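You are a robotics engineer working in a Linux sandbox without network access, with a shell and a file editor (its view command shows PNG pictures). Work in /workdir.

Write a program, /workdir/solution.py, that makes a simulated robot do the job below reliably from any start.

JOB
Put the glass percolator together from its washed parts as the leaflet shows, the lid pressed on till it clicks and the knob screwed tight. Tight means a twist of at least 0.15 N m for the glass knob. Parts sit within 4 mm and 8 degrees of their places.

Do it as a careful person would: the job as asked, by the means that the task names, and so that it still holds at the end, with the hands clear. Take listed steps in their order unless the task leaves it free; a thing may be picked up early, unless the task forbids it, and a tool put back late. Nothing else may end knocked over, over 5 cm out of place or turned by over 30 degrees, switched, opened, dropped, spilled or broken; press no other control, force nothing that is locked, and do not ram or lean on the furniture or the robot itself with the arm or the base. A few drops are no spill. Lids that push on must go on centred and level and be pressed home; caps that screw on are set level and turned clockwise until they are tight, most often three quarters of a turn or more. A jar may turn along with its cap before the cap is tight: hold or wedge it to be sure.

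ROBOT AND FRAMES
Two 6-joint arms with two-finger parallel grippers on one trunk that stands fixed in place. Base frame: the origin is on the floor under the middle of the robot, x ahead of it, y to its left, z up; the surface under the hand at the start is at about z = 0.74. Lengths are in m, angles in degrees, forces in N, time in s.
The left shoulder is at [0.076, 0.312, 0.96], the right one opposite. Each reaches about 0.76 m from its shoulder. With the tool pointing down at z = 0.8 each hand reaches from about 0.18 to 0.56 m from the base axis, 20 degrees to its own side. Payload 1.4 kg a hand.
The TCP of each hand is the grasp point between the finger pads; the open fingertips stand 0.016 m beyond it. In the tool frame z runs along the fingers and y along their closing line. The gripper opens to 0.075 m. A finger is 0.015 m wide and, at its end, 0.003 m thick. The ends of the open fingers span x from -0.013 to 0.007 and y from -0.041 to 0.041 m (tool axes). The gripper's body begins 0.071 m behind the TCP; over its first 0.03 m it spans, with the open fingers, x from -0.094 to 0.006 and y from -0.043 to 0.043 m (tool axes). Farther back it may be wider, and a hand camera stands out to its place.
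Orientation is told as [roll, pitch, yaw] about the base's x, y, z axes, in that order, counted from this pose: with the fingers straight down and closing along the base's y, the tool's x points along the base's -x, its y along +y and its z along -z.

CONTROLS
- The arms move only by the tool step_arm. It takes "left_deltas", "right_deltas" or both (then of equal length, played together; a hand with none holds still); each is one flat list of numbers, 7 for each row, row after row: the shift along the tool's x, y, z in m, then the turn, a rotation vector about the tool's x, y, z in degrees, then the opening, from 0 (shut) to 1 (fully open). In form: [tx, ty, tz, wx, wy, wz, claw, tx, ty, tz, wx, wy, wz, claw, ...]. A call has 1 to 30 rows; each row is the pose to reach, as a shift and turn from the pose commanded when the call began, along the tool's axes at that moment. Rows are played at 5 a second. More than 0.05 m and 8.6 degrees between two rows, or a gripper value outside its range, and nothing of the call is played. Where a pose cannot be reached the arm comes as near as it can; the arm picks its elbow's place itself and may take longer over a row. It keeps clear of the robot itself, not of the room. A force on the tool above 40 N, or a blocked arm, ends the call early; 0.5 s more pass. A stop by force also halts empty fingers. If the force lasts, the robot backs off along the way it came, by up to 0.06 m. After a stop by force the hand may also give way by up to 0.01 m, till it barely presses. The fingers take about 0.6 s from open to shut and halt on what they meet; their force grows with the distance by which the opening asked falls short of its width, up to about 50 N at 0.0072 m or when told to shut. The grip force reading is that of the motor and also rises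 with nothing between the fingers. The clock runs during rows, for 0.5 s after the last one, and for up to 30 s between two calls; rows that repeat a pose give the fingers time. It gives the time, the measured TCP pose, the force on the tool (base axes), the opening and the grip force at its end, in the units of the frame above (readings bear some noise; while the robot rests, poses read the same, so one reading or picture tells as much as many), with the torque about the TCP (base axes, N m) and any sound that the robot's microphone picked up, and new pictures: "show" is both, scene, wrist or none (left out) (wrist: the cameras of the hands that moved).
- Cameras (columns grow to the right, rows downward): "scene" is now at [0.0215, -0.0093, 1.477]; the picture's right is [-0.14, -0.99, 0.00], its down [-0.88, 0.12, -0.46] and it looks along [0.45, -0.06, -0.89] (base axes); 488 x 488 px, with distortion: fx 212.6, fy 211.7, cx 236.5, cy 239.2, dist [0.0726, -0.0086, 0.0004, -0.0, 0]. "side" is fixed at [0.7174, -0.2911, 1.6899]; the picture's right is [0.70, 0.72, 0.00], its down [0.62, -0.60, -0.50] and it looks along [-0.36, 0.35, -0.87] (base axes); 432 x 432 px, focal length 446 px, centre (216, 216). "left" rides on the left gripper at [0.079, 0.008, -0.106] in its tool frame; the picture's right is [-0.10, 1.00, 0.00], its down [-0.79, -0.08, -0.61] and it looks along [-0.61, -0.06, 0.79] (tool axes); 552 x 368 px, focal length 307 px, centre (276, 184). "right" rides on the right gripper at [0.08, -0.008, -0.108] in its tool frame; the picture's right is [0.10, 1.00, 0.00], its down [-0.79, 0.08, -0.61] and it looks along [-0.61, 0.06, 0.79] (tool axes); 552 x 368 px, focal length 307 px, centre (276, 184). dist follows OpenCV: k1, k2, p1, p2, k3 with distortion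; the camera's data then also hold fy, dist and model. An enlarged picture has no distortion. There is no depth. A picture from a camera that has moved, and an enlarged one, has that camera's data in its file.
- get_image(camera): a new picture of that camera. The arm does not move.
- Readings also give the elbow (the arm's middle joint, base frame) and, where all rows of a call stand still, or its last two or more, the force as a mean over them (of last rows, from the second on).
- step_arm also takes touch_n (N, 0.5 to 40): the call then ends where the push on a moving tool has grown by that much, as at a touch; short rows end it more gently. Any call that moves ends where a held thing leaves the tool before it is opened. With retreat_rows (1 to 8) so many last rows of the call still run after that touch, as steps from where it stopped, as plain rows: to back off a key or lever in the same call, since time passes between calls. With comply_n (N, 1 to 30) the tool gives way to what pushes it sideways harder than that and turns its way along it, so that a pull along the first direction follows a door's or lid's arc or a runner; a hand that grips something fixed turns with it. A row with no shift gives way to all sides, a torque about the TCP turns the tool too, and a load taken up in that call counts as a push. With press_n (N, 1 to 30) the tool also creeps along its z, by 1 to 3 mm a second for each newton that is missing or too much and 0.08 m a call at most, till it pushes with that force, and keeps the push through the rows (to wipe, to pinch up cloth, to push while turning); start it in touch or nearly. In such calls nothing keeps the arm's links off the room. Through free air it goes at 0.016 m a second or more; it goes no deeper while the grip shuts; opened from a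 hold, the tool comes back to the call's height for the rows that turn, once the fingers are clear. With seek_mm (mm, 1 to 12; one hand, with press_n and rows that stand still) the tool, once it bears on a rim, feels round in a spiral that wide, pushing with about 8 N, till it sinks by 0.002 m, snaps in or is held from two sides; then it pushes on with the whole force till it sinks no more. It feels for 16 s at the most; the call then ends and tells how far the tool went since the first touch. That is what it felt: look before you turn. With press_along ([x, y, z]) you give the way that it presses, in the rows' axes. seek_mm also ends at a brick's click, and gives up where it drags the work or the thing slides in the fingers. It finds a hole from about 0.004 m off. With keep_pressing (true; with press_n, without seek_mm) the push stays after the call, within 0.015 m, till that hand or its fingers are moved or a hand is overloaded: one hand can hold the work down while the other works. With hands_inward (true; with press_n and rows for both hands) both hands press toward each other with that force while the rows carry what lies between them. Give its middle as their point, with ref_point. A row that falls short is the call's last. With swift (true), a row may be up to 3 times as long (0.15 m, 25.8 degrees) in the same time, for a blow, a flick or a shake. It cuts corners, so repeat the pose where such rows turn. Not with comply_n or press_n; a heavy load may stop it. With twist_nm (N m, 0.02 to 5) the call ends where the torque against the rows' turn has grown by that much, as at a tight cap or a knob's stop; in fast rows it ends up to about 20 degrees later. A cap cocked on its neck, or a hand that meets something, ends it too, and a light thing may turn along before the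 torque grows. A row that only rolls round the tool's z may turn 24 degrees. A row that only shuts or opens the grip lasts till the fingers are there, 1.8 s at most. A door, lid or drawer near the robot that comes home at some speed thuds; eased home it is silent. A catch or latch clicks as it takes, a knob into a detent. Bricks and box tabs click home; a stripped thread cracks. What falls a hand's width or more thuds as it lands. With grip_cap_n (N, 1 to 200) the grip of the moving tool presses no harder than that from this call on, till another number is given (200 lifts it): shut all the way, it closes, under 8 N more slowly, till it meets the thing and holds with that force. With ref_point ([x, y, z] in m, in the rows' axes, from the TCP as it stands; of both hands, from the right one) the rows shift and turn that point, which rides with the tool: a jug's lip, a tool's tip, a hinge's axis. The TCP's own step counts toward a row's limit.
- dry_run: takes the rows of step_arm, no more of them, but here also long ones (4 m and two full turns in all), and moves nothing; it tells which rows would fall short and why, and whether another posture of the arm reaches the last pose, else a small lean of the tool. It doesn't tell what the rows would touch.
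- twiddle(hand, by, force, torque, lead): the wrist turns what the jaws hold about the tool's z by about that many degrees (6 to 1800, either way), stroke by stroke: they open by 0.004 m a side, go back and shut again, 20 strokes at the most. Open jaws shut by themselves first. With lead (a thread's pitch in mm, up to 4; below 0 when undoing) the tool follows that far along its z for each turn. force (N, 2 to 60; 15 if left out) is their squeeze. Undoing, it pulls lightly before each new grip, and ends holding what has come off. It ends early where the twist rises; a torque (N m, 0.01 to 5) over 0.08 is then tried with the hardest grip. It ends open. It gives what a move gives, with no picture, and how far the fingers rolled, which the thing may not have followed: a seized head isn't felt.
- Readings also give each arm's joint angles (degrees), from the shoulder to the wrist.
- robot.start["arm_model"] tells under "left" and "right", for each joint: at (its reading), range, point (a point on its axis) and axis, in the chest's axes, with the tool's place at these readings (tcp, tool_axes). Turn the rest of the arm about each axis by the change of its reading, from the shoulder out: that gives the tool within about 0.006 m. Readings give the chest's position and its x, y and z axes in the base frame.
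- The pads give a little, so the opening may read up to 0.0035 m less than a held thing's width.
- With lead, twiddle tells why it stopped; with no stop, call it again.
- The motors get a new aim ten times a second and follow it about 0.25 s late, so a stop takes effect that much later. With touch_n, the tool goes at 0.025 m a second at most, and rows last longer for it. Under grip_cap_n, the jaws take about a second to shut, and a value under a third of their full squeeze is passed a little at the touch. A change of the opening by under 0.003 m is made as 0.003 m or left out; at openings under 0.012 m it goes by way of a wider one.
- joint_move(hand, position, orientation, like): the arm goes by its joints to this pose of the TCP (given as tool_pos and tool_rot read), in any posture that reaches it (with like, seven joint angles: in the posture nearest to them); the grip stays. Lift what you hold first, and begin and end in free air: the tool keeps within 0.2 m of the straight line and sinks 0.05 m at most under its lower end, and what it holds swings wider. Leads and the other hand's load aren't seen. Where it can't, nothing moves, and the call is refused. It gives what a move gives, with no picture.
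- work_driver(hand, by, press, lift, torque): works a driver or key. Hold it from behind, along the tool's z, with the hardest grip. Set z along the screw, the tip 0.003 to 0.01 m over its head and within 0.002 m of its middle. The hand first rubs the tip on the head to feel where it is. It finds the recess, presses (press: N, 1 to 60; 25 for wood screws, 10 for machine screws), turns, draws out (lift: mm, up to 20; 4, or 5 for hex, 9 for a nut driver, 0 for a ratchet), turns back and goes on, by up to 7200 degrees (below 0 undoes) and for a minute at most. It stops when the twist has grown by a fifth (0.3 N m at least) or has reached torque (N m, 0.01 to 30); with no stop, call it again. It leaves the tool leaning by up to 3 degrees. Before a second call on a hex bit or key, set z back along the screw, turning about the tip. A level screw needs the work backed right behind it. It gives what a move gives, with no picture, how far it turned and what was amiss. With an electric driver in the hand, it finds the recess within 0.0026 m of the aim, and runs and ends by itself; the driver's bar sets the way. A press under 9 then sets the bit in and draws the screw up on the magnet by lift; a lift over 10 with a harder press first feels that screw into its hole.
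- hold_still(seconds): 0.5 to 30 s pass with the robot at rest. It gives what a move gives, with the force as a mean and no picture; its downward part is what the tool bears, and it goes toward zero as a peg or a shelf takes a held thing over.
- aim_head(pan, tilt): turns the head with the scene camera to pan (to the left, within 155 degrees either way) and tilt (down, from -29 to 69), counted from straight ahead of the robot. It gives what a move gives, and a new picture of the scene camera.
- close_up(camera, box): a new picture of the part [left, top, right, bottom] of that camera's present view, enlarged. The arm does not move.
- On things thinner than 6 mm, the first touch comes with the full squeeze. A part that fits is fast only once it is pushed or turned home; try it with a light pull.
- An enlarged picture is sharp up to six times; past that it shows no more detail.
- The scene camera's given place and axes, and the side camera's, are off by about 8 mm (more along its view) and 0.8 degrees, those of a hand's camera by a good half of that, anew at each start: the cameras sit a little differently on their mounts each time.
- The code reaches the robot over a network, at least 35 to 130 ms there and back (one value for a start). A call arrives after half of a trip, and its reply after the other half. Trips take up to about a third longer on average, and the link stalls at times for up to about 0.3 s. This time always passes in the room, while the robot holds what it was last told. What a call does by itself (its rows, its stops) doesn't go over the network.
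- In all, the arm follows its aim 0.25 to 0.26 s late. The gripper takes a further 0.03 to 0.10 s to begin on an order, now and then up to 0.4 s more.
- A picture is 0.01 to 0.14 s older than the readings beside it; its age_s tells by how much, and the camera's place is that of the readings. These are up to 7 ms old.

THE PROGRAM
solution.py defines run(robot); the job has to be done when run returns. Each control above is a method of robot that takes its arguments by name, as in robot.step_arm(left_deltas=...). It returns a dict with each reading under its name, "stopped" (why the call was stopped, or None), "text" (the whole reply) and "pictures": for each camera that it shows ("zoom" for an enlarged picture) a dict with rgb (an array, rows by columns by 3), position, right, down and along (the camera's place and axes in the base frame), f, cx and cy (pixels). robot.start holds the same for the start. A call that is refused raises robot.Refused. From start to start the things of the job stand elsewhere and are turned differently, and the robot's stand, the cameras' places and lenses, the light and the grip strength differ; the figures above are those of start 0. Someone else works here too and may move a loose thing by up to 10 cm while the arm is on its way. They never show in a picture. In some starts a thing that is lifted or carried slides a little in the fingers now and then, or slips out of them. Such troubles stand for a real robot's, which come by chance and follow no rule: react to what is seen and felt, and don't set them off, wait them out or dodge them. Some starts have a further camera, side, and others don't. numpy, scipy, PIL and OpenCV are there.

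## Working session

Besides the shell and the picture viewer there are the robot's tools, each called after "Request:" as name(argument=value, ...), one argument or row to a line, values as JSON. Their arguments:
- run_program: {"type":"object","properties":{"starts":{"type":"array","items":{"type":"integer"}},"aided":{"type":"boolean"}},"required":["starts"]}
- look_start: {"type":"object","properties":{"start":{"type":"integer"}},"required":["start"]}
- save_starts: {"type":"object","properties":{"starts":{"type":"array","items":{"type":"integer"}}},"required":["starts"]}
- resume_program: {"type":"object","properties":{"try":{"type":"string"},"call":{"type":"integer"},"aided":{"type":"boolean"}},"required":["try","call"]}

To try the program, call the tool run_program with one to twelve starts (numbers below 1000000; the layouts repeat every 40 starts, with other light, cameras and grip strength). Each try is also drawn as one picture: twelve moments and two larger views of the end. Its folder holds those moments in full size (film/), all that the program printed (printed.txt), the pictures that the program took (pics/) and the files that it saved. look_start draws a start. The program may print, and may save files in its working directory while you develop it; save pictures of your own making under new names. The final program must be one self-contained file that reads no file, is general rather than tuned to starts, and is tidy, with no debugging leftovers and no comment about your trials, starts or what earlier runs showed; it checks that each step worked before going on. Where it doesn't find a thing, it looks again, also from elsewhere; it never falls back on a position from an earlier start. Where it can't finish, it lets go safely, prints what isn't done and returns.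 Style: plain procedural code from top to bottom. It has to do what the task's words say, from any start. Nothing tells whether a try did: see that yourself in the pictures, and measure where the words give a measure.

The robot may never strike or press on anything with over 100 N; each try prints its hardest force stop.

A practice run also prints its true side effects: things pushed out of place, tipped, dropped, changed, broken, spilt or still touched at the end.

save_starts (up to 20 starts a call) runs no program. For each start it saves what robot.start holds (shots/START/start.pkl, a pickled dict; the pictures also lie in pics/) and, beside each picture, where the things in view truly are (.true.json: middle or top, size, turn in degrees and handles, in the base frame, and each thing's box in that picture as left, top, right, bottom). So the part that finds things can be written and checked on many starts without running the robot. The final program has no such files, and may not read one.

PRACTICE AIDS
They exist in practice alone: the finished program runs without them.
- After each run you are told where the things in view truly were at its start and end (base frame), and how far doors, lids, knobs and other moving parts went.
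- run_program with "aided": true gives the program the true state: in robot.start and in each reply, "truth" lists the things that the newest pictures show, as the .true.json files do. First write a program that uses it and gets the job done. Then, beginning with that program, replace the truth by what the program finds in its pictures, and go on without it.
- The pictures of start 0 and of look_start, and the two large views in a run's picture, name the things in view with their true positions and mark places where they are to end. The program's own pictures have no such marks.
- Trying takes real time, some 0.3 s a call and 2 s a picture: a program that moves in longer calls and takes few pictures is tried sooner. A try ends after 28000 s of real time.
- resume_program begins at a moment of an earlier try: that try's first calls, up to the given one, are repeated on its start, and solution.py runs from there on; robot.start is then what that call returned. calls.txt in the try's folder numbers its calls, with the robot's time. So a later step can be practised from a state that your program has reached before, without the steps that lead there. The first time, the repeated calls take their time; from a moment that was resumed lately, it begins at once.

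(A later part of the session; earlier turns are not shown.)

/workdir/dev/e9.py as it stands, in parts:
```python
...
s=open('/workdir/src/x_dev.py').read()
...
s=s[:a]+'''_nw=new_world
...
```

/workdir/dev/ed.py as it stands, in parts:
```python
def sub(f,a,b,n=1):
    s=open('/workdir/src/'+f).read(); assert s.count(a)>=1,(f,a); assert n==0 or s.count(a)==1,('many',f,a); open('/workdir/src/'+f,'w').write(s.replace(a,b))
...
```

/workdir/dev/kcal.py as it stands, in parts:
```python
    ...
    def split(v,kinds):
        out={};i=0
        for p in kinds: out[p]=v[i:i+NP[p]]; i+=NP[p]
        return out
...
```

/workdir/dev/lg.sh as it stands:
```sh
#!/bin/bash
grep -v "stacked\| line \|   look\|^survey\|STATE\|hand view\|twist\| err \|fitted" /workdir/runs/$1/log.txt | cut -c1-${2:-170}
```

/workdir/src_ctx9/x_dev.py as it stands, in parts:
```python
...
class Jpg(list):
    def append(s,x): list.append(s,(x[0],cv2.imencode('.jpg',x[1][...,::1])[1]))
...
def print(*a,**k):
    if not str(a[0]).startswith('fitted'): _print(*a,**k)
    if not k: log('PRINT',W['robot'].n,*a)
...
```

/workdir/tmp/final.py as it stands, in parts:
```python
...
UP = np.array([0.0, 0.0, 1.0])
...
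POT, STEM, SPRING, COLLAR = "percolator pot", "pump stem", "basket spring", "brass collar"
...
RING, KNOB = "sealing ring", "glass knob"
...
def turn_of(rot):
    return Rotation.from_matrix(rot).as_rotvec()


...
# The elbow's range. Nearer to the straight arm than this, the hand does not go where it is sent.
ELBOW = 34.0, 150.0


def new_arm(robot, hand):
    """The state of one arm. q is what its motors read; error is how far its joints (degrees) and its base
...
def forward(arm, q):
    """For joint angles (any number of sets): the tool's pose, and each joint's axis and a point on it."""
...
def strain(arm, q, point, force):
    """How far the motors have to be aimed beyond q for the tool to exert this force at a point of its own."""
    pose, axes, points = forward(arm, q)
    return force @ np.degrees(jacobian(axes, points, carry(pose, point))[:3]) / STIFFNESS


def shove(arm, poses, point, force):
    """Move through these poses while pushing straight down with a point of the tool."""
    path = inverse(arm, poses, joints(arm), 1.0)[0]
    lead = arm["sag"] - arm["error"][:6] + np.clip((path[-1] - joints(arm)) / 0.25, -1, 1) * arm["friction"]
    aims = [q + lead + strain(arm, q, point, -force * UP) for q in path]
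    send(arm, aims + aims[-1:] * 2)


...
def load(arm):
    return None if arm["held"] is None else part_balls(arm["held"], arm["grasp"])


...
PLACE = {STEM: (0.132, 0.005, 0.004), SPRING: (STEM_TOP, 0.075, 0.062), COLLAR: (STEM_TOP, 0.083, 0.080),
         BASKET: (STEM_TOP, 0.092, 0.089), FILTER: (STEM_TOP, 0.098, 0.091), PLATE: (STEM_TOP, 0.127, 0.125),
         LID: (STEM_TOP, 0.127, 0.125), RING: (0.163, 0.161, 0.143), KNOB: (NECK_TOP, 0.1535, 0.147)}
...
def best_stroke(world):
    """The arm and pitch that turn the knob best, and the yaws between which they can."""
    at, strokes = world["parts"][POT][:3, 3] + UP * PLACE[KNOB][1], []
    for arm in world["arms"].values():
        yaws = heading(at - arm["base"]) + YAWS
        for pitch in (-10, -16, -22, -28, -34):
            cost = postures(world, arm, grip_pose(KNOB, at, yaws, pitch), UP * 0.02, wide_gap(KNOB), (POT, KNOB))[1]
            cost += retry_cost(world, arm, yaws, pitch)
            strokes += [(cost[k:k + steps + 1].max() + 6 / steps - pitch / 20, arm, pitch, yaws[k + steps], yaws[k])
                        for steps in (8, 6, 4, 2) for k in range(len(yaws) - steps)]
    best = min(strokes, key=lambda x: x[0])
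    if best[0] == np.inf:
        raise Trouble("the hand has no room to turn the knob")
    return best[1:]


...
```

```bash
cd /workdir; cat runs/055_start55/printed.txt | tail -20; for s in 55 45 59 48; do echo == $s; grep -E "twist|stroke|tight" runs/055_start$s/log.txt | tail -16 | cut -c1-190; done
```

```text
sealing ring: the left hand has no room to look
The percolator is put together.
END 1421s [('stem', 4, 0), ('spring', 62, 0), ('collar', 80, 0), ('basket', 89, 0), ('filter', 91, 0), ('plate', 125, 0), ('lid', 125, 0), ('ring', 143, 0), ('knob', 147, 0)]
== 55
  642 twist knob by=6.0 torque=0.08 extra=0.01 force=16.0 true-pot [-0.17 -0.39] z 149 tilt 0 F [-3. -3. 17.] yaws [-55.0, 88.0, 116.0]
  660 twist knob by=6.0 torque=0.1 extra=0.03 force=16.0 true-pot [-0.17 -0.39] z 148 tilt 0 F [-4. -4. 16.] yaws [-150.0, 88.0, 116.0]
  679 twist knob by=6.0 torque=0.07 extra=-0.01 force=16.0 true-pot [-0.17 -0.39] z 148 tilt 0 F [-3. -3. 17.] yaws [115.0, 88.0, 116.0]
  698 twist knob by=6.0 torque=0.06 extra=-0.02 force=16.0 true-pot [-0.17 -0.39] z 147 tilt 0 F [-2. -4. 16.] yaws [20.0, 88.0, 116.0]
  720 twist knob by=6.0 torque=0.07 extra=-0.01 force=16.0 true-pot [-0.17 -0.39] z 147 tilt 0 F [-2. -2. 16.] yaws [-75.0, 88.0, 116.0]
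  733 twist knob by=66.0 torque=0.23 extra=0.15 force=16.0 true-pot [ 0.01 -0.31] z 147 tilt 0 F [ 3.  1. 15.] yaws [-111.0, 87.0, 115.0]
  736 twist knob by=54.0 torque=0.22 extra=0.14 force=27.0 true-pot [ 0.01 -0.31] z 147 tilt 0 F [ 1. -1. 26.] yaws [-115.0, 85.0, 115.0]
  738 twist knob by=48.0 torque=0.26 extra=0.18 force=27.0 true-pot [ 0.01 -0.31] z 147 tilt 0 F [ 2.  0. 26.] yaws [-120.0, 82.0, 115.0]
  740 twist knob by=42.0 torque=0.28 extra=0.2 force=27.0 true-pot [ 0.01 -0.31] z 147 tilt 0 F [-1. -2. 25.] yaws [-123.0, 79.0, 115.0]
  742 twist knob by=36.0 torque=0.27 extra=0.19 force=27.0 true-pot [ 0.01 -0.31] z 147 tilt 0 F [-2. -4. 26.] yaws [-126.0, 76.0, 115.0]
  744 twist knob by=30.0 torque=0.26 extra=0.18 force=27.0 true-pot [ 0.01 -0.31] z 147 tilt 0 F [-3. -3. 27.] yaws [-128.0, 74.0, 115.0]
  746 twist knob by=24.0 torque=0.24 extra=0.17 force=27.0 true-pot [ 0.01 -0.31] z 147 tilt 0 F [-3. -2. 27.] yaws [-130.0, 72.0, 115.0]
  748 twist knob by=18.0 torque=0.29 extra=0.22 force=27.0 true-pot [ 0.2  -0.22] z 147 tilt 0 F [-2. -3. 27.] yaws [-134.0, 69.0, 114.0]
  750 twist knob by=12.0 torque=0.25 extra=0.18 force=27.0 true-pot [ 0.2  -0.22] z 147 tilt 0 F [-0. -3. 28.] yaws [-136.0, 67.0, 114.0]
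  752 twist knob by=6.0 torque=0.26 extra=0.19 force=27.0 true-pot [ 0.2  -0.22] z 147 tilt 0 F [-3. -3. 27.] yaws [-139.0, 64.0, 114.0]
  758 tight knob  true-pot [ 0.2  -0.22] z 147 tilt 0 F [2. 2. 1.] yaws [-139.0, 64.0, 114.0]
== 45
  464 stroke knob left=0.0 pitch=-10.0 first=89.85 last=-30.15
  487 twist knob by=12.0 torque=0.06 extra=0.0 force=16.0 true-pot [ 0.74 -0.7 ] z 152 tilt 0 F [-2. -2. 15.] yaws [71.0, 36.0, 128.0]
  507 twist knob by=12.0 torque=0.05 extra=-0.01 force=16.0 true-pot [ 0.74 -0.7 ] z 151 tilt 0 F [-2. -2. 14.] yaws [-49.0, 36.0, 128.0]
  528 twist knob by=12.0 torque=0.04 extra=-0.01 force=16.0 true-pot [ 0.74 -0.7 ] z 151 tilt 0 F [-2. -1. 15.] yaws [-167.0, 36.0, 128.0]
  550 twist knob by=12.0 torque=0.06 extra=0.01 force=16.0 true-pot [ 0.9  -0.58] z 150 tilt 0 F [-3. -0. 15.] yaws [74.0, 36.0, 127.0]
  573 twist knob by=12.0 torque=0.06 extra=0.01 force=16.0 true-pot [ 0.9  -0.58] z 149 tilt 0 F [-1. -1. 15.] yaws [-45.0, 36.0, 127.0]
  599 twist knob by=12.0 torque=0.06 extra=0.0 force=16.0 true-pot [ 0.9  -0.58] z 149 tilt 0 F [-2. -1. 14.] yaws [-165.0, 36.0, 127.0]
  620 twist knob by=12.0 torque=0.05 extra=-0.01 force=16.0 true-pot [ 0.9  -0.58] z 148 tilt 0 F [-3. -1. 14.] yaws [75.0, 36.0, 127.0]
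  643 twist knob by=12.0 torque=0.04 extra=-0.03 force=16.0 true-pot [ 0.9  -0.58] z 147 tilt 0 F [-3. -1. 14.] yaws [-44.0, 35.0, 127.0]
  668 twist knob by=12.0 torque=0.09 extra=0.03 force=16.0 true-pot [ 0.9  -0.58] z 147 tilt 0 F [-2. -1. 15.] yaws [-164.0, 35.0, 127.0]
  680 twist knob by=120.0 torque=0.2 extra=0.14 force=16.0 true-pot [ 0.9  -0.58] z 147 tilt 0 F [ 1. -0. 17.] yaws [-175.0, 35.0, 127.0]
  683 twist knob by=108.0 torque=0.25 extra=0.19 force=27.0 true-pot [ 0.9  -0.58] z 147 tilt 0 F [ 0. -1. 26.] yaws [-180.0, 33.0, 127.0]
  685 twist knob by=102.0 torque=0.32 extra=0.26 force=27.0 true-pot [ 0.9  -0.58] z 147 tilt 0 F [ 1. -2. 26.] yaws [176.0, 31.0, 127.0]
  687 twist knob by=96.0 torque=0.28 extra=0.22 force=27.0 true-pot [ 0.06 -0.45] z 147 tilt 0 F [ 0. -1. 26.] yaws [172.0, 27.0, 126.0]
  693 tight knob  true-pot [ 0.06 -1.45] z 147 tilt 0 F [2. 0. 1.] yaws [171.0, 26.0, 126.0]
== 59
  506 twist knob by=6.0 torque=0.03 extra=-0.04 force=16.0 true-pot [-0.05  1.37] z 150 tilt 0 F [-2.  0. 18.] yaws [-83.0, -122.0, -133.0]
  534 twist knob by=6.0 torque=0.05 extra=-0.02 force=16.0 true-pot [-0.05  1.37] z 150 tilt 0 F [-3.  2. 15.] yaws [-178.0, -123.0, -133.0]
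  560 twist knob by=6.0 torque=0.11 extra=0.03 force=16.0 true-pot [-0.05  1.37] z 149 tilt 0 F [-4.  2. 16.] yaws [86.0, -123.0, -133.0]
  584 twist knob by=6.0 torque=0.11 extra=0.03 force=16.0 true-pot [-0.05  1.37] z 149 tilt 0 F [-4.  1. 17.] yaws [-8.0, -123.0, -133.0]
  603 twist knob by=6.0 torque=0.09 extra=0.01 force=16.0 true-pot [-0.05  1.37] z 148 tilt 0 F [-2.  1. 17.] yaws [-102.0, -123.0, -133.0]
  632 twist knob by=6.0 torque=0.06 extra=-0.02 force=16.0 true-pot [0.95 1.37] z 148 tilt 0 F [-4.  2. 16.] yaws [163.0, -123.0, -133.0]
  650 twist knob by=6.0 torque=0.08 extra=0.0 force=16.0 true-pot [0.95 1.37] z 147 tilt 0 F [-4.  2. 16.] yaws [69.0, -123.0, -133.0]
  676 twist knob by=6.0 torque=0.07 extra=-0.01 force=16.0 true-pot [0.95 1.37] z 147 tilt 0 F [-2.  1. 17.] yaws [-26.0, -123.0, -133.0]
  699 twist knob by=54.0 torque=0.23 extra=0.15 force=16.0 true-pot [0.95 1.37] z 147 tilt 0 F [ 3. -3. 16.] yaws [-73.0, -123.0, -133.0]
  702 twist knob by=42.0 torque=0.26 extra=0.18 force=27.0 true-pot [0.95 1.37] z 147 tilt 0 F [-3.  2. 24.] yaws [-78.0, -125.0, -133.0]
  718 stroke knob left=0.0 pitch=-22.0 first=83.67 last=-6.33
  743 twist knob by=6.0 torque=0.23 extra=-0.04 force=16.0 true-pot [ 1.78 -0.35] z 147 tilt 0 F [-2. -2. 16.] yaws [-166.0, 151.0, 162.0]
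  763 stroke knob left=1.0 pitch=-16.0 first=24.08 last=-95.92
  796 twist knob by=120.0 torque=0.36 extra=0.28 force=27.0 true-pot [ 0.78 -0.35] z 147 tilt 0 F [ 2. -2. 27.] yaws [-169.0, 148.0, 162.0]
  798 twist knob by=114.0 torque=0.31 extra=0.23 force=27.0 true-pot [ 0.78 -0.35] z 147 tilt 0 F [ 2. -1. 26.] yaws [-172.0, 145.0, 162.0]
  804 tight knob  true-pot [ 0.78 -0.35] z 147 tilt 0 F [-2.  2. -1.] yaws [-172.0, 145.0, 162.0]
== 48
  486 stroke knob left=0.0 pitch=-10.0 first=90.85 last=-29.15
  509 twist knob by=12.0 torque=0.07 extra=-0.01 force=16.0 true-pot [ 1.09 -0.26] z 152 tilt 0 F [-3. -2. 13.] yaws [73.0, 26.0, 139.0]
  529 twist knob by=12.0 torque=0.09 extra=0.02 force=16.0 true-pot [ 1.09 -0.26] z 151 tilt 0 F [-1. -1. 14.] yaws [-45.0, 25.0, 139.0]
  549 twist knob by=12.0 torque=0.05 extra=-0.03 force=16.0 true-pot [ 1.23 -0.1 ] z 151 tilt 0 F [ 1.  1. 16.] yaws [-161.0, 25.0, 138.0]
  572 twist knob by=12.0 torque=0.06 extra=-0.01 force=16.0 true-pot [ 1.23 -0.1 ] z 150 tilt 0 F [-1. -0. 14.] yaws [81.0, 25.0, 138.0]
  594 twist knob by=12.0 torque=0.08 extra=0.01 force=16.0 true-pot [ 1.23 -0.1 ] z 149 tilt 0 F [-2. -2. 14.] yaws [-39.0, 25.0, 138.0]
  617 twist knob by=12.0 torque=0.1 extra=0.03 force=16.0 true-pot [ 1.23 -1.1 ] z 149 tilt 0 F [-2.  1. 14.] yaws [-158.0, 25.0, 138.0]
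  638 twist knob by=12.0 torque=0.07 extra=-0.0 force=16.0 true-pot [ 1.23 -1.1 ] z 148 tilt 0 F [-1.  2. 15.] yaws [84.0, 25.0, 138.0]
  660 twist knob by=12.0 torque=0.05 extra=-0.02 force=16.0 true-pot [ 0.23 -1.1 ] z 147 tilt 0 F [-1. -1. 15.] yaws [-34.0, 25.0, 138.0]
  682 twist knob by=12.0 torque=0.06 extra=-0.01 force=16.0 true-pot [ 0.23 -1.1 ] z 147 tilt 0 F [-0. -0. 14.] yaws [-154.0, 25.0, 138.0]
  695 twist knob by=108.0 torque=0.25 extra=0.19 force=16.0 true-pot [ 0.37 -0.95] z 147 tilt 0 F [ 2. -0. 14.] yaws [-176.0, 23.0, 137.0]
  698 twist knob by=96.0 torque=0.25 extra=0.18 force=27.0 true-pot [ 0.37 -0.95] z 147 tilt 0 F [ 1. -0. 27.] yaws [179.0, 21.0, 137.0]
  700 twist knob by=90.0 torque=0.31 extra=0.24 force=27.0 true-pot [ 0.37 -0.95] z 147 tilt 0 F [ 0.  1. 26.] yaws [175.0, 19.0, 137.0]
  702 twist knob by=84.0 torque=0.33 extra=0.26 force=27.0 true-pot [ 0.37 -0.95] z 147 tilt 0 F [ 1. -0. 26.] yaws [171.0, 15.0, 137.0]
  708 tight knob  true-pot [ 0.37 -0.95] z 147 tilt 0 F [ 1.  0. -0.] yaws [170.0, 15.0, 137.0]
```

```bash
cd /workdir; grep -l "blocked" runs/*/log.txt | head -30; grep -hE "^(54[5-9]) " runs/057_start45/moves.txt | cut -c1-260; grep -hE "^(70[0-5]) " runs/055_start59/moves.txt | cut -c1-260; sed -n 1,3p runs/057_start45/calls.txt | cut -c1-300; ls dev
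```

```text
runs/034_start0/log.txt
runs/034_start12/log.txt
runs/037_start10/log.txt
runs/037_start23/log.txt
runs/038_start10/log.txt
runs/040_start10/log.txt
runs/041_start10/log.txt
runs/055_start59/log.txt
runs/057_start45/log.txt
545 r finish_step>finish_step>screw_knob>grip_knob n2 aim [ 31.56  41.9   61.67  75.68  89.7  -26.24] q [ 31.6   42.16  61.9   75.76  89.9  -26.2 ] tcp [409.  -96.6 912.1] F [ 1.  1. -0.] sag [-0.05 -0.28 -0.2  -0.14 -0.1  -0.03]
546 r finish_step>finish_step>screw_knob>press n5 aim [ 31.67  51.16  66.76  68.4   86.1  -26.25] q [ 31.8   42.72  62.39  75.48  89.6  -26.2 ] tcp [406.7 -95.3 906.2] F [ 2.  0. 29.] sag [-0.05 -0.28 -0.2  -0.14 -0.1  -0.03]
547 r finish_step>screw_knob>twist>shove n5 aim [ 30.78  53.94  65.36  68.7   86.52 -20.15] q [ 31.41  44.43  60.59  76.67  89.9  -22.7 ] tcp [407.1 -96.6 902.1] F [ 0.  0. 33.] sag [-0.05 -0.28 -0.2  -0.14 -0.1  -0.03]
549 r finish_step>screw_knob>twist>shove n5 aim [ 30.33  55.62  63.47  68.82  86.66 -16.72] q [ 31.3   43.93  59.21  77.69  90.1  -21.6 ] tcp [408.8 -96.  911.4] F [0. 1. 2.] sag [-0.05 -0.28 -0.2  -0.14 -0.1  -0.03]
700 l finish_step>screw_knob>stroke>press n5 aim [36.66 47.35 75.   58.14 90.95  0.66] q [36.78 38.4  70.28 49.09 90.81  0.5 ] tcp [450.8  24.5 903.7] F [ 1.  0. 25.] sag [ 0.    0.06 -0.6   0.19  0.07  0.02]
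701 l screw_knob>stroke>twist>shove n5 aim [36.07 48.41 74.55 58.81 87.83 -6.29] q [36.34 39.11 69.82 49.51 88.72 -4.11] tcp [451.3  25.6 900. ] F [-3.  2. 24.] sag [ 0.    0.06 -0.6   0.19  0.07  0.02]
703 l screw_knob>stroke>twist>shove n5 aim [ 35.67  50.31  73.47  59.15  86.25 -10.94] q [36.19 38.82 68.09 50.08 87.5  -7.  ] tcp [456.  22. 911.] F [-1. -0.  5.] sag [ 0.    0.06 -0.6   0.19  0.07  0.02]
705 l finish_step>back_off>back_off>set_gap n3 aim [36.19 38.87 67.5  50.28 87.57 -6.99] q [36.2  38.75 68.12 50.05 87.6  -6.3 ] tcp [455.8  21.7 911.4] F [-2.  2.  1.] sag [ 0.    0.06 -0.6   0.19  0.07  0.02]
1 1.6 s step_arm
2 1.6 s close_up
3 3.0 s step_arm
an1.py
b.sh
b2.py
b3.py
b4.py
build.sh
bundle.py
dry.py
dry2.py
e1.py
e7.py
e8.py
e9.py
ed.py
explib.py
explib2.py
final.py
finger.py
finger2.py
first.py
geo.py
kcal.py
kcal0.py
kin.py
lg.sh
lib.py
look.py
models.py
o1.py
o10.py
o11.py
o12.py
o13.py
o14.py
o2.py
o3.py
o4.py
o5.py
o6.py
o7.py
o8.py
o9.py
ov.py
plot.py
pv.py
r1.py
rt.py
show.py
sp1.py
sp2.py
sp3.py
sv.py
t1.py
t2.py
t_mount.py
t_truth.py
views.py
vis.py
```

```bash
cd /workdir; cat dev/t2.py | head -30; cat > dev/blk.py <<'E'
import sys,re,glob,pickle,numpy as np
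src=''.join(open('/workdir/src/%s.py'%n).read() for n in ('a_head','b_arm'))
exec(src)
np.set_printoptions(precision=1,suppress=True,linewidth=200)
class R: pass
rows=[]
for d in sorted(glob.glob('/workdir/runs/05[057]_*')):
    try: st=sorted(glob.glob(d+'/state_*.pkl'))[0]
    except: continue
    w=pickle.load(open(st,'rb'))[0]
    log=open(d+'/log.txt').read()
    blk=set(int(x) for x in re.findall(r'!! (\d+) .*blocked',log))
    prev=None; worst=[]
    for l in open(d+'/moves.txt'):
        m=re.match(r'(\d+) (\w) (\S+) n\d+ aim \[(.*?)\] q \[(.*?)\].*F \[(.*?)\]',l)
        n=int(m[1]); arm=w['arms']['left' if m[2]=='l' else 'right']
        aim=np.array(m[4].split(),float); q=np.array(m[5].split(),float)
        if 'shove' in m[3] or 'press' in m[3]:
            qq=q if n not in blk else prev
            A,B=forward(arm,aim)[0],forward(arm,qq)[0]
            worst.append((n in blk,np.linalg.norm(A[:3,3]-B[:3,3])*1000,np.degrees(np.linalg.norm(turn_of(A[:3,:3]@B[:3,:3].T))),np.abs(aim-qq).max(),n,m[6]))
        prev=q
    if worst:
        ok=[x for x in worst if not x[0]]
        print(d[-11:],'max ok pos %.0f rot %.0f joint %.1f'%tuple(np.max([x[1:4] for x in ok],0)),['BLK %.0f %.0f %.1f'%x[1:4] for x in worst if x[0]])
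E
python3 dev/blk.py
```

```text
from rt import *
import rt
rng=np.random.default_rng(int(sys.argv[1]))
for it in range(int(sys.argv[2])):
    s=int(rng.integers(28)); n=[STEM,SPRING,COLLAR,BASKET,BASKET,FILTER,PLATE,KNOB,KNOB][rng.integers(9)]
    w=make(s)
    for m in ORDER[:ORDER.index(n)]: del w['parts'][m]; w['stack'][m]=np.eye(4)
    while True:
        at=np.r_[rng.uniform(0.25,0.56),rng.uniform(-0.48,0.48),TABLE]
        if room_on_table(w,n,at[None])[0]>SIZE[n][0]+0.005: break
    tilt=TIPPED[n][0][rng.integers(len(TIPPED[n][0]))]; yaw=rng.uniform(-180,180)
    w['parts'][n]=resting(n,at,yaw,tilt); o='%2d %s at %s yaw %.0f tilt %d: '%(s,n.split()[1],at[:2].round(2),yaw,tilt); t=time.time()
    for k in range(7):
        try:
            mv=route(w,n)
            if mv is None:
                arm,rot,tip,sh=drag_plan(w,n); o+='DRAG>'; w['parts'][n]=shifted(w['parts'][n],sh); continue
        except Trouble as e: o+='FAIL '+str(e); break
        arm,y,p,goal=mv
        o+='%s%d(%.0f)'%(arm['hand'][0],p,rt.LAST['cost'])
        if goal is None: break
        o+='%d>'%goal[2]
        ax=attitude(goal[1],goal[2])@attitude(y,p).T@w['parts'][n][:3,2]
        tl=min(angle_between(ax,way) for way in ((UP,-UP) if n in (SPRING,COLLAR) else (UP,)))
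        rest=0 if tl<TIPPED[n][3]+10 else min(TIPPED[n][0],key=lambda r:abs(r-tl)-30*(r!=180))
        w['parts'][n]=resting(n,goal[0],heading(ax),rest)
    else: o+=' LOOP'
    print(o,'%.0fs'%(time.time()-t),flush=True)
050_start27 max ok pos 80 rot 14 joint 8.2 []
050_start42 max ok pos 105 rot 19 joint 8.2 []
050_start50 max ok pos 96 rot 19 joint 8.1 []
050_start60 max ok pos 65 rot 13 joint 7.0 []
050_start63 max ok pos 140 rot 27 joint 12.2 []
050_start66 max ok pos 66 rot 13 joint 6.2 []
055_start41 max ok pos 120 rot 22 joint 9.9 []
055_start45 max ok pos 73 rot 14 joint 7.6 []
055_start48 max ok pos 63 rot 13 joint 6.1 []
055_start52 max ok pos 87 rot 16 joint 8.0 []
055_start55 max ok pos 118 rot 22 joint 9.8 []
055_start59 max ok pos 120 rot 23 joint 9.3 ['BLK 127 25 11.2']
055_start62 max ok pos 101 rot 17 joint 8.6 []
055_start65 max ok pos 96 rot 17 joint 8.4 []
057_start45 max ok pos 90 rot 8 joint 9.5 ['BLK 94 10 11.2', 'BLK 92 11 11.0', 'BLK 94 11 11.3']
```

```bash
cd /workdir; python3 - <<'E'
import re,glob,numpy as np
np.set_printoptions(precision=1,suppress=True,linewidth=200)
for d in sorted(glob.glob('runs/0[345]*')):
    try: L=open(d+'/moves.txt').read().splitlines()
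    except: continue
    out=[]
    for l in L:
        m=re.match(r'(\d+) (\w) (\S+) n\d+ aim \[(.*?)\] q \[(.*?)\].*F \[(.*?)\]',l)
        if m and ('shove' in m[3] or 'press' in m[3]):
            out.append(np.abs(np.array(m[4].split(),float)-np.array(m[5].split(),float)))
    if out: print(d,np.max(out,0), 'BLK' if 'blocked' in open(d+'/log.txt').read() else '')
E
grep -h -B1 -A1 blocked runs/03*/log.txt | cut -c1-200 | head -30
```

```text
runs/040_start10 [ 0.2  8.5  5.3 14.4  0.6  0.3] BLK
runs/041_start10 [ 0.2 12.9  6.  14.   0.2  0.3] BLK
runs/042_start10 [ 0.3  6.1  4.4 17.   0.3  0.2] 
runs/043_start6 [0.7 8.  5.  1.7 2.4 2.6] 
runs/044_start10 [0.6 8.5 5.6 4.1 1.6 2.4] 
runs/045_start13 [0.6 8.2 5.9 4.8 2.4 2.5] 
runs/045_start14 [0.9 7.6 5.2 7.6 2.  2.4] 
runs/045_start16 [0.4 8.3 5.2 5.2 1.9 2.1] 
runs/045_start18 [0.7 5.8 4.7 5.  2.  2.4] 
runs/045_start19 [0.2 5.6 3.1 4.8 0.1 0.1] 
runs/045_start21 [0.8 8.2 5.  4.4 2.2 2.7] 
runs/045_start24 [0.4 7.9 5.  4.9 2.4 2.6] 
runs/045_start4 [0.7 7.2 4.3 4.4 2.2 2.7] 
runs/050_start27 [0.6 8.2 4.8 4.9 2.4 2.5] 
runs/050_start42 [0.6 8.2 6.  5.9 4.  2.5] 
runs/050_start50 [0.8 8.1 6.2 5.8 4.4 2.6] 
runs/050_start60 [0.9 7.  4.8 4.8 2.1 2.4] 
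runs/050_start63 [ 0.7  9.   6.4 12.2  4.1  2.5] 
runs/050_start66 [0.8 6.2 5.3 5.1 2.1 2.5] 
runs/055_start41 [0.5 9.9 5.5 8.2 2.8 2.9] 
runs/055_start45 [0.6 7.6 4.7 5.  1.7 2.4] 
runs/055_start48 [0.5 6.1 5.  4.5 2.3 2.6] 
runs/055_start52 [0.8 8.  5.8 4.3 2.4 2.5] 
runs/055_start55 [0.8 9.8 6.4 8.  2.6 2.6] 
runs/055_start59 [ 0.6 11.5  5.4  9.3  3.   3.9] BLK
runs/055_start62 [0.6 8.6 5.9 4.6 1.7 2.5] 
runs/055_start65 [0.6 8.4 5.7 5.3 1.8 2.8] 
runs/057_start45 [ 1.4 11.7  4.8  8.9  3.8  5.3] BLK
  768 twist knob by=96.0 torque=0.18 extra=0.11 force=16.0 true-pot [1.6  0.05] z 147 tilt 0 F [-2. -4. 14.] yaws [-152.0, -98.0, 165.0]
  !! 770 stopped in row 4 (right hand): the arm was blocked; the commanded pose is now the measured one []
PRINT 770 glass knob: the right arm stopped: stopped in row 4 (right hand): the arm was blocked; the commanded pose is now the measured one
  771 trouble knob  true-pot [1.6  0.05] z 147 tilt 0 F [-2.  1.  3.] yaws [-155.0, -99.0, 165.0]
--
  808 twist knob by=120.0 torque=0.3 extra=0.23 force=16.0 true-pot [ 0.78 -0.35] z 147 tilt 0 F [-0.  1. 16.] yaws [-164.0, -104.0, 162.0]
  !! 809 stopped in row 5 (right hand): the arm was blocked; the commanded pose is now the measured one []
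PRINT 809 glass knob: the right arm stopped: stopped in row 5 (right hand): the arm was blocked; the commanded pose is now the measured one
  810 trouble knob  true-pot [ 0.78 -0.35] z 147 tilt 0 F [-1.  1.  3.] yaws [-164.0, -104.0, 162.0]
--
  842 twist knob by=120.0 torque=0.31 extra=0.24 force=16.0 true-pot [ 1.22 -1.2 ] z 147 tilt 0 F [ 2.  3. 18.] yaws [-173.0, -113.0, 156.0]
  !! 844 stopped in row 3 (right hand): the arm was blocked; the commanded pose is now the measured one []
PRINT 844 glass knob: the right arm stopped: stopped in row 3 (right hand): the arm was blocked; the commanded pose is now the measured one
  845 trouble knob  true-pot [ 1.22 -1.2 ] z 147 tilt 0 F [-0. -0.  3.] yaws [-174.0, -113.0, 156.0]
--
  875 twist knob by=120.0 torque=0.3 extra=0.23 force=16.0 true-pot [ 0.78 -1.1 ] z 147 tilt 0 F [ 2.  2. 19.] yaws [177.0, -122.0, 150.0]
  !! 877 stopped in row 4 (right hand): the arm was blocked; the commanded pose is now the measured one []
PRINT 877 glass knob: the right arm stopped: stopped in row 4 (right hand): the arm was blocked; the commanded pose is now the measured one
  878 trouble knob  true-pot [ 1.78 -1.1 ] z 147 tilt 0 F [-1.  0.  4.] yaws [175.0, -124.0, 150.0]
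--
  939 twist knob by=102.0 torque=0.26 extra=0.19 force=33.0 true-pot [ 0.7  -0.74] z 147 tilt 0 F [-0.  1. 33.] yaws [160.0, -139.0, 142.0]
  !! 940 stopped in row 1 (right hand): the arm was blocked; the commanded pose is now the measured one []
PRINT 940 glass knob: the right arm stopped: stopped in row 1 (right hand): the arm was blocked; the commanded pose is now the measured one
  941 trouble knob  true-pot [ 0.7  -0.74] z 147 tilt 0 F [-1.  1.  4.] yaws [160.0, -139.0, 142.0]
--
  980 twist knob by=108.0 torque=0.23 extra=0.16 force=33.0 true-pot [ 0.8  -0.51] z 147 tilt 0 F [-1.  1. 32.] yaws [147.0, -151.0, 134.0]
  !! 981 stopped in row 3 (right hand): the arm was blocked; the commanded pose is now the measured one []
PRINT 981 glass knob: the right arm stopped: stopped in row 3 (right hand): the arm was blocked; the commanded pose is now the measured one
  982 trouble knob  true-pot [ 0.8  -0.51] z 147 tilt 0 F [-0.  1.  3.] yaws [146.0, -152.0, 134.0]
--
```

```bash
cd /workdir; cp -r src src_ctx10; cat dev/ed.py; python3 - <<'E'
import sys; sys.path.insert(0,'dev')
from ed import *
sub('b_arm','''    aims = [q + lead + strain(arm, q, point, -force * UP) for q in path]
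''','''    force = min(force, (MOST_LAG - (path[-1] + lead - arm["q"])[1]) / strain(arm, path[-1], point, -UP)[1])
    aims = [q + lead + strain(arm, q, point, -force * UP) for q in path]
''')
sub('b_arm','''ELBOW = 34.0, 150.0
''','''ELBOW = 34.0, 150.0
# A shoulder that trails its aim by much more than this counts as blocked, and the move is stopped.
MOST_LAG = 10.0
''')
sub('i_knob','''    """The arm and pitch that turn the knob best, and the yaws between which they can."""
    at, strokes = world["parts"][POT][:3, 3] + UP * PLACE[KNOB][1], []
    for arm in world["arms"].values():
''','''    """The arm and pitch that turn the knob best, and the yaws between which they can.
    An arm that has begun goes on, since only it knows what the loose knob feels like."""
    at, strokes = world["parts"][POT][:3, 3] + UP * PLACE[KNOB][1], []
    for arm in [arm for arm in world["arms"].values() if len(arm["idle"]) > 4] or world["arms"].values():
''')
E
grep -n "MOST_LAG" src/*.py; dev/lg.sh 055_start62 170 | grep -vE "twist|line|look|stacked" | sed -n 1,200p | tail -75
```

```text
def sub(f,a,b,n=1):
    s=open('/workdir/src/'+f).read(); assert s.count(a)>=1,(f,a); assert n==0 or s.count(a)==1,('many',f,a); open('/workdir/src/'+f,'w').write(s.replace(a,b))
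def fn(f,name,new):
    """replace a top-level function"""
    import re
    s=open('/workdir/src/'+f).read(); m=re.search(r'^def %s\(.*?(?=^\S|\Z)'%name,s,re.S|re.M); assert m,(f,name)
    tail='\n\n\n' if m.end()<len(s) else '\n'
    open('/workdir/src/'+f,'w').write(s[:m.start()]+(new.strip('\n')+tail if new.strip() else '')+s[m.end():])
  53 entered stem ok=1.0 true-pot [-0.8   0.78] z 27 tilt 0 | bel [-2.5  -0.87 25.99] F [ 1.  0. -1.]
  55 lowered stem  true-pot [ 0.2  -0.22] z 9 tilt 0 | bel [-0.09 -1.32  8.22] F [ 2. -1.  0.]
  58 released stem  true-pot [ 1.2  -0.22] z 4 tilt 0 F [ 0.  0. -0.]
  60 route spring cost=1.72 left=1.0 yaw=35.72 pitch=-22.0 goal=0.0
  tipped basket spring s0.47 at [563.89 210.97 747.21] axis [0.79 0.61 0.01]
  63 route spring cost=5.96 left=1.0 yaw=37.93 pitch=-46.0 goal=[ 0.37  0.24  0.74 19.08 36.  ]
  80 picked spring grasp=[11.02  0.24  0.39] open=13.2 pitch=-146.68 roll=-3.62 true-pot [136.2  223.78] z 42 tilt 91 | bel [127.12 219.98  49.62] F [ 1. -0. -1.]
  83 down spring  true-pot [-64.8  251.78] z 4 tilt 169 | bel [-66.8  251.76  25.04] F [2. 0. 3.]
  85 route spring cost=0.55 left=1.0 yaw=-11.01 pitch=-22.0 goal=0.0
  !! 95 stopped in row 6 (left hand): the held thing left the tool; the commanded pose is now the measured one []
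PRINT 95 basket spring: the left arm stopped: stopped in row 6 (left hand): the held thing left the tool; the commanded pose is now the measured one
  96 trouble spring  true-pot [-57.8  249.78] z 0 tilt 180 F [ 0.  0. -0.]
  108 route spring cost=1.05 left=1.0 yaw=19.1 pitch=-28.0 goal=0.0
  125 picked spring grasp=[ 4.3   0.07 20.7 ] open=12.8 pitch=-29.42 roll=-0.58 true-pot [-57.8  250.78] z 46 tilt 180 | bel [-59.66 250.7   45.56] F [-0. -0.  0.]
  154 entered spring ok=1.0 true-pot [1.2  0.78] z 139 tilt 179 | bel [ -0.73   0.34 139.34] F [-0.  0.  0.]
  156 lowered spring  true-pot [ 2.2  -0.22] z 83 tilt 179 | bel [ 0.94 -0.16 83.56] F [ 2. -1.  0.]
  159 released spring  true-pot [ 1.2  -0.22] z 62 tilt 180 F [ 0.  0. -1.]
  162 route collar cost=0.3 left=1.0 yaw=-18.58 pitch=-22.0 goal=0.0
  176 picked collar grasp=[ 1.17 -0.06 19.03] open=19.2 pitch=-21.97 roll=-0.2 true-pot [-11.8  190.78] z 47 tilt 0 | bel [-13.49 191.95  45.86] F [-0. -1. -1.]
  194 entered collar ok=1.0 true-pot [0.2  0.78] z 139 tilt 2 | bel [  0.05   1.87 138.86] F [-1.  1. -0.]
  196 lowered collar  true-pot [ 1.2  -0.22] z 84 tilt 1 | bel [ 0.47  0.51 83.77] F [0. 0. 0.]
  199 released collar  true-pot [0.2  0.78] z 80 tilt 0 F [-0.  0. -0.]
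  202 route basket cost=0.0 left=0.0 yaw=18.97 pitch=-22.0 goal=0.0
  220 picked basket grasp=[ 9.37  0.17 39.24] open=11.6 pitch=-21.96 roll=-0.33 true-pot [  49.2  -140.22] z 45 tilt 0 | bel [  47.55 -138.78   44.75] F [0. 0. 0.]
  249 entered basket ok=1.0 true-pot [-0.8  -0.22] z 137 tilt 1 | bel [ -0.99  -0.05 138.04] F [-0. -1.  0.]
  251 lowered basket  true-pot [ 0.2  -0.22] z 96 tilt 0 | bel [ 0.51  1.35 95.26] F [-1. -1. -1.]
  254 released basket  true-pot [ 0.2  -0.22] z 89 tilt 0 F [2. 2. 1.]
  257 route filter cost=0.38 left=0.0 yaw=0.25 pitch=-22.0 goal=0.0
  269 picked filter grasp=[ 2.44  0.   22.7 ] open=20.2 pitch=-21.66 roll=0.07 true-pot [  87.2  -284.22] z 47 tilt 1 | bel [  86.1  -285.28   45.83] F [ 3.  0. -0.]
  286 entered filter ok=1.0 true-pot [-0.8  -1.22] z 119 tilt 0 | bel [ -0.56  -1.25 119.32] F [1. 0. 0.]
  288 lowered filter  true-pot [-0.8  -1.22] z 96 tilt 1 | bel [-0.37 -0.57 96.94] F [ 1.  1. -0.]
  291 released filter  true-pot [ 0.2  -1.22] z 91 tilt 0 F [ 0. -0.  0.]
  294 route plate cost=0.01 left=1.0 yaw=-13.42 pitch=-22.0 goal=0.0
  312 picked plate grasp=[ 3.47  0.12 18.8 ] open=16.8 pitch=-22.34 roll=0.04 true-pot [ 99.2  198.78] z 45 tilt 0 | bel [ 96.56 199.93  45.2 ] F [-0. -0. -2.]
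  328 entered plate ok=1.0 true-pot [-0.8  -1.22] z 137 tilt 1 | bel [ -2.24   0.13 138.23] F [ 1. -1.  0.]
  330 lowered plate  true-pot [-0.8  -1.22] z 125 tilt 1 | bel [ -1.23  -0.42 125.96] F [ 1. -1.  1.]
  333 released plate  true-pot [-0.8  -1.22] z 125 tilt 0 F [ 0. -1. -1.]
  336 route lid cost=2.22 left=0.0 yaw=78.74 pitch=-22.0 goal=0.0
  !! 343 None ["right hand out of reach, approached as far as the arm can: row 6 (row 6: the arm would meet the robot's body; short by 0.005 m and 0.0 degrees)"]
PRINT 343 pot lid: the right arm stopped: out of reach
  344 trouble lid  true-pot [-218.8  -362.22] z 0 tilt 0 F [ 2. -0.  0.]
  358 route lid cost=3.45 left=0.0 yaw=-71.27 pitch=0.0 goal=[ 0.34 -0.33  0.74 -6.08  0.  ]
  372 picked lid grasp=[-1.65 -0.01 35.18] open=28.8 pitch=0.19 roll=0.42 true-pot [-177.8  -362.22] z 44 tilt 0 | bel [-180.02 -365.32   43.  ] F [ 0. -1. -2.]
  375 down lid  true-pot [ -94.8  -316.22] z 0 tilt 0 | bel [ -94.89 -318.08   -0.83] F [-0.  1.  1.]
  377 route lid cost=0.02 left=0.0 yaw=-6.06 pitch=-22.0 goal=0.0
  390 picked lid grasp=[ 9.65 -0.08 35.81] open=28.8 pitch=-22.15 roll=0.16 true-pot [ -95.8  -316.22] z 44 tilt 0 | bel [ -95.58 -318.03   44.08] F [-0. -0. -1.]
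  411 entered lid ok=1.0 true-pot [ 0.2  -0.22] z 126 tilt 1 | bel [ -0.03   0.49 125.54] F [-2. -2.  0.]
  412 lowered lid  true-pot [ 0.2  -0.22] z 126 tilt 1 | bel [ -0.03   0.49 125.54] F [-2. -2.  0.]
  !! 417 None ['heard: snap']
  419 pressed lid force=20.0 true-pot [ 1.2  -0.22] z 125 tilt 0 | bel [  0.66  -0.56 124.01] F [-2. -1. -0.]
  422 released lid  true-pot [ 1.2  -0.22] z 125 tilt 0 F [-2. -1. -2.]
  423 route ring cost=4.9 left=0.0 yaw=-3.36 pitch=20.0 goal=[ 0.25  0.    0.74 57.68 20.  ]
PRINT 477 sealing ring: the sealing ring is not to be seen in the fingers
  MOVED 478 draining board [0.194, 0.145, 0.75] [0.187, 0.158, 0.75] -92.0 -90.0 0
  478 trouble ring  true-pot [-192.8    99.78] z 37 tilt 55 | bel [-192.87  106.72   31.89] F [ 0.  1. -1.]
  494 down ring  true-pot [-150.8  -476.22] z -2 tilt 66 | bel [-153.28 -469.88   -3.  ] F [-0.  0. -0.]
  496 route ring cost=0.18 left=0.0 yaw=-54.25 pitch=-22.0 goal=0.0
  508 picked ring grasp=[ 2.89 17.68 15.37] open=3.8 pitch=-22.99 roll=-4.13 true-pot [-144.8  -462.22] z 45 tilt 5 | bel [-147.8  -465.74   47.28] F [-0.  0. -0.]
  520 entered ring ok=1.0 true-pot [ 0.2  -1.22] z 155 tilt 3 | bel [ -1.32  -1.1  156.06] F [-1. -1.  0.]
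  521 lowered ring  true-pot [ 0.2  -1.22] z 155 tilt 3 | bel [ -1.32  -1.1  156.06] F [-1. -1.  0.]
  524 released ring  true-pot [ 0.2  -0.22] z 145 tilt 17 F [-2. -3. -1.]
  529 ring ring flat=0.1 caught=0.73 at=[ -0.15  -0.02 151.07] tilt_=[-12.8 -11.3] true-pot [ 0.2  -0.22] z 145 tilt 17 F [-1.  0.  0.]
  544 fork ring off=[ -0.03   0.56 159.42] askew=25.8 true-pot [ 0.2  -0.22] z 144 tilt 18 F [-2. -1. -0.]
  546 forked ring off=[  1.04   0.28 148.16] true-pot [ 1.2  -1.22] z 143 tilt 0 F [-1.  0. -1.]
  551 ring ring flat=0.69 caught=0.37 at=[  0.19  -0.42 144.22] tilt_=[ -6.42 -12.76] true-pot [ 1.2  -1.22] z 143 tilt 0 F [-0.  1.  0.]
  551 route knob cost=0.03 left=0.0 yaw=-22.19 pitch=-22.0 goal=0.0
  570 picked knob grasp=[ 2.58  0.12 20.81] open=36.4 pitch=-22.25 roll=-0.15 true-pot [ -72.8  -408.22] z 44 tilt 0 | bel [ -73.8  -411.83   43.12] F [-0.  0. -1.] yaws 
  605 entered knob ok=1.0 true-pot [ 0.2  -1.22] z 156 tilt 1 | bel [  0.06  -0.53 155.6 ] F [-0. -0. -0.] yaws [-156.0, -83.0, 114.0]
  606 lowered knob  true-pot [ 0.2  -1.22] z 156 tilt 1 | bel [  0.06  -0.53 155.6 ] F [-0. -0. -0.] yaws [-156.0, -83.0, 114.0]
  609 released knob  true-pot [ 1.2  -0.22] z 153 tilt 0 F [-1. -1. -1.] yaws [-156.0, -83.0, 114.0]
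  611 stroke knob left=1.0 pitch=-16.0 first=5.29 last=-84.71
  934 tight knob  true-pot [-0.23 -0.98] z 147 tilt 0 F [-1.  0. -1.] yaws [179.0, -99.0, 111.0]
PRINT 936 The percolator is put together.
PRINT 937 END 1641s [('stem', 4, 0), ('spring', 62, 180), ('collar', 80, 0), ('basket', 89, 0), ('filter', 91, 0), ('plate', 125, 0), ('lid', 125, 0), ('ring', 143, 0), (
peak MB 415Traceback (most recent call last):
  File "<stdin>", line 3, in <module>
  File "/workdir/dev/ed.py", line 2, in sub
    s=open('/workdir/src/'+f).read(); assert s.count(a)>=1,(f,a); assert n==0 or s.count(a)==1,('many',f,a); open('/workdir/src/'+f,'w').write(s.replace(a,b))
      ~~~~^^^^^^^^^^^^^^^^^^^
FileNotFoundError: [Errno 2] No such file or directory: '/workdir/src/b_arm'
```

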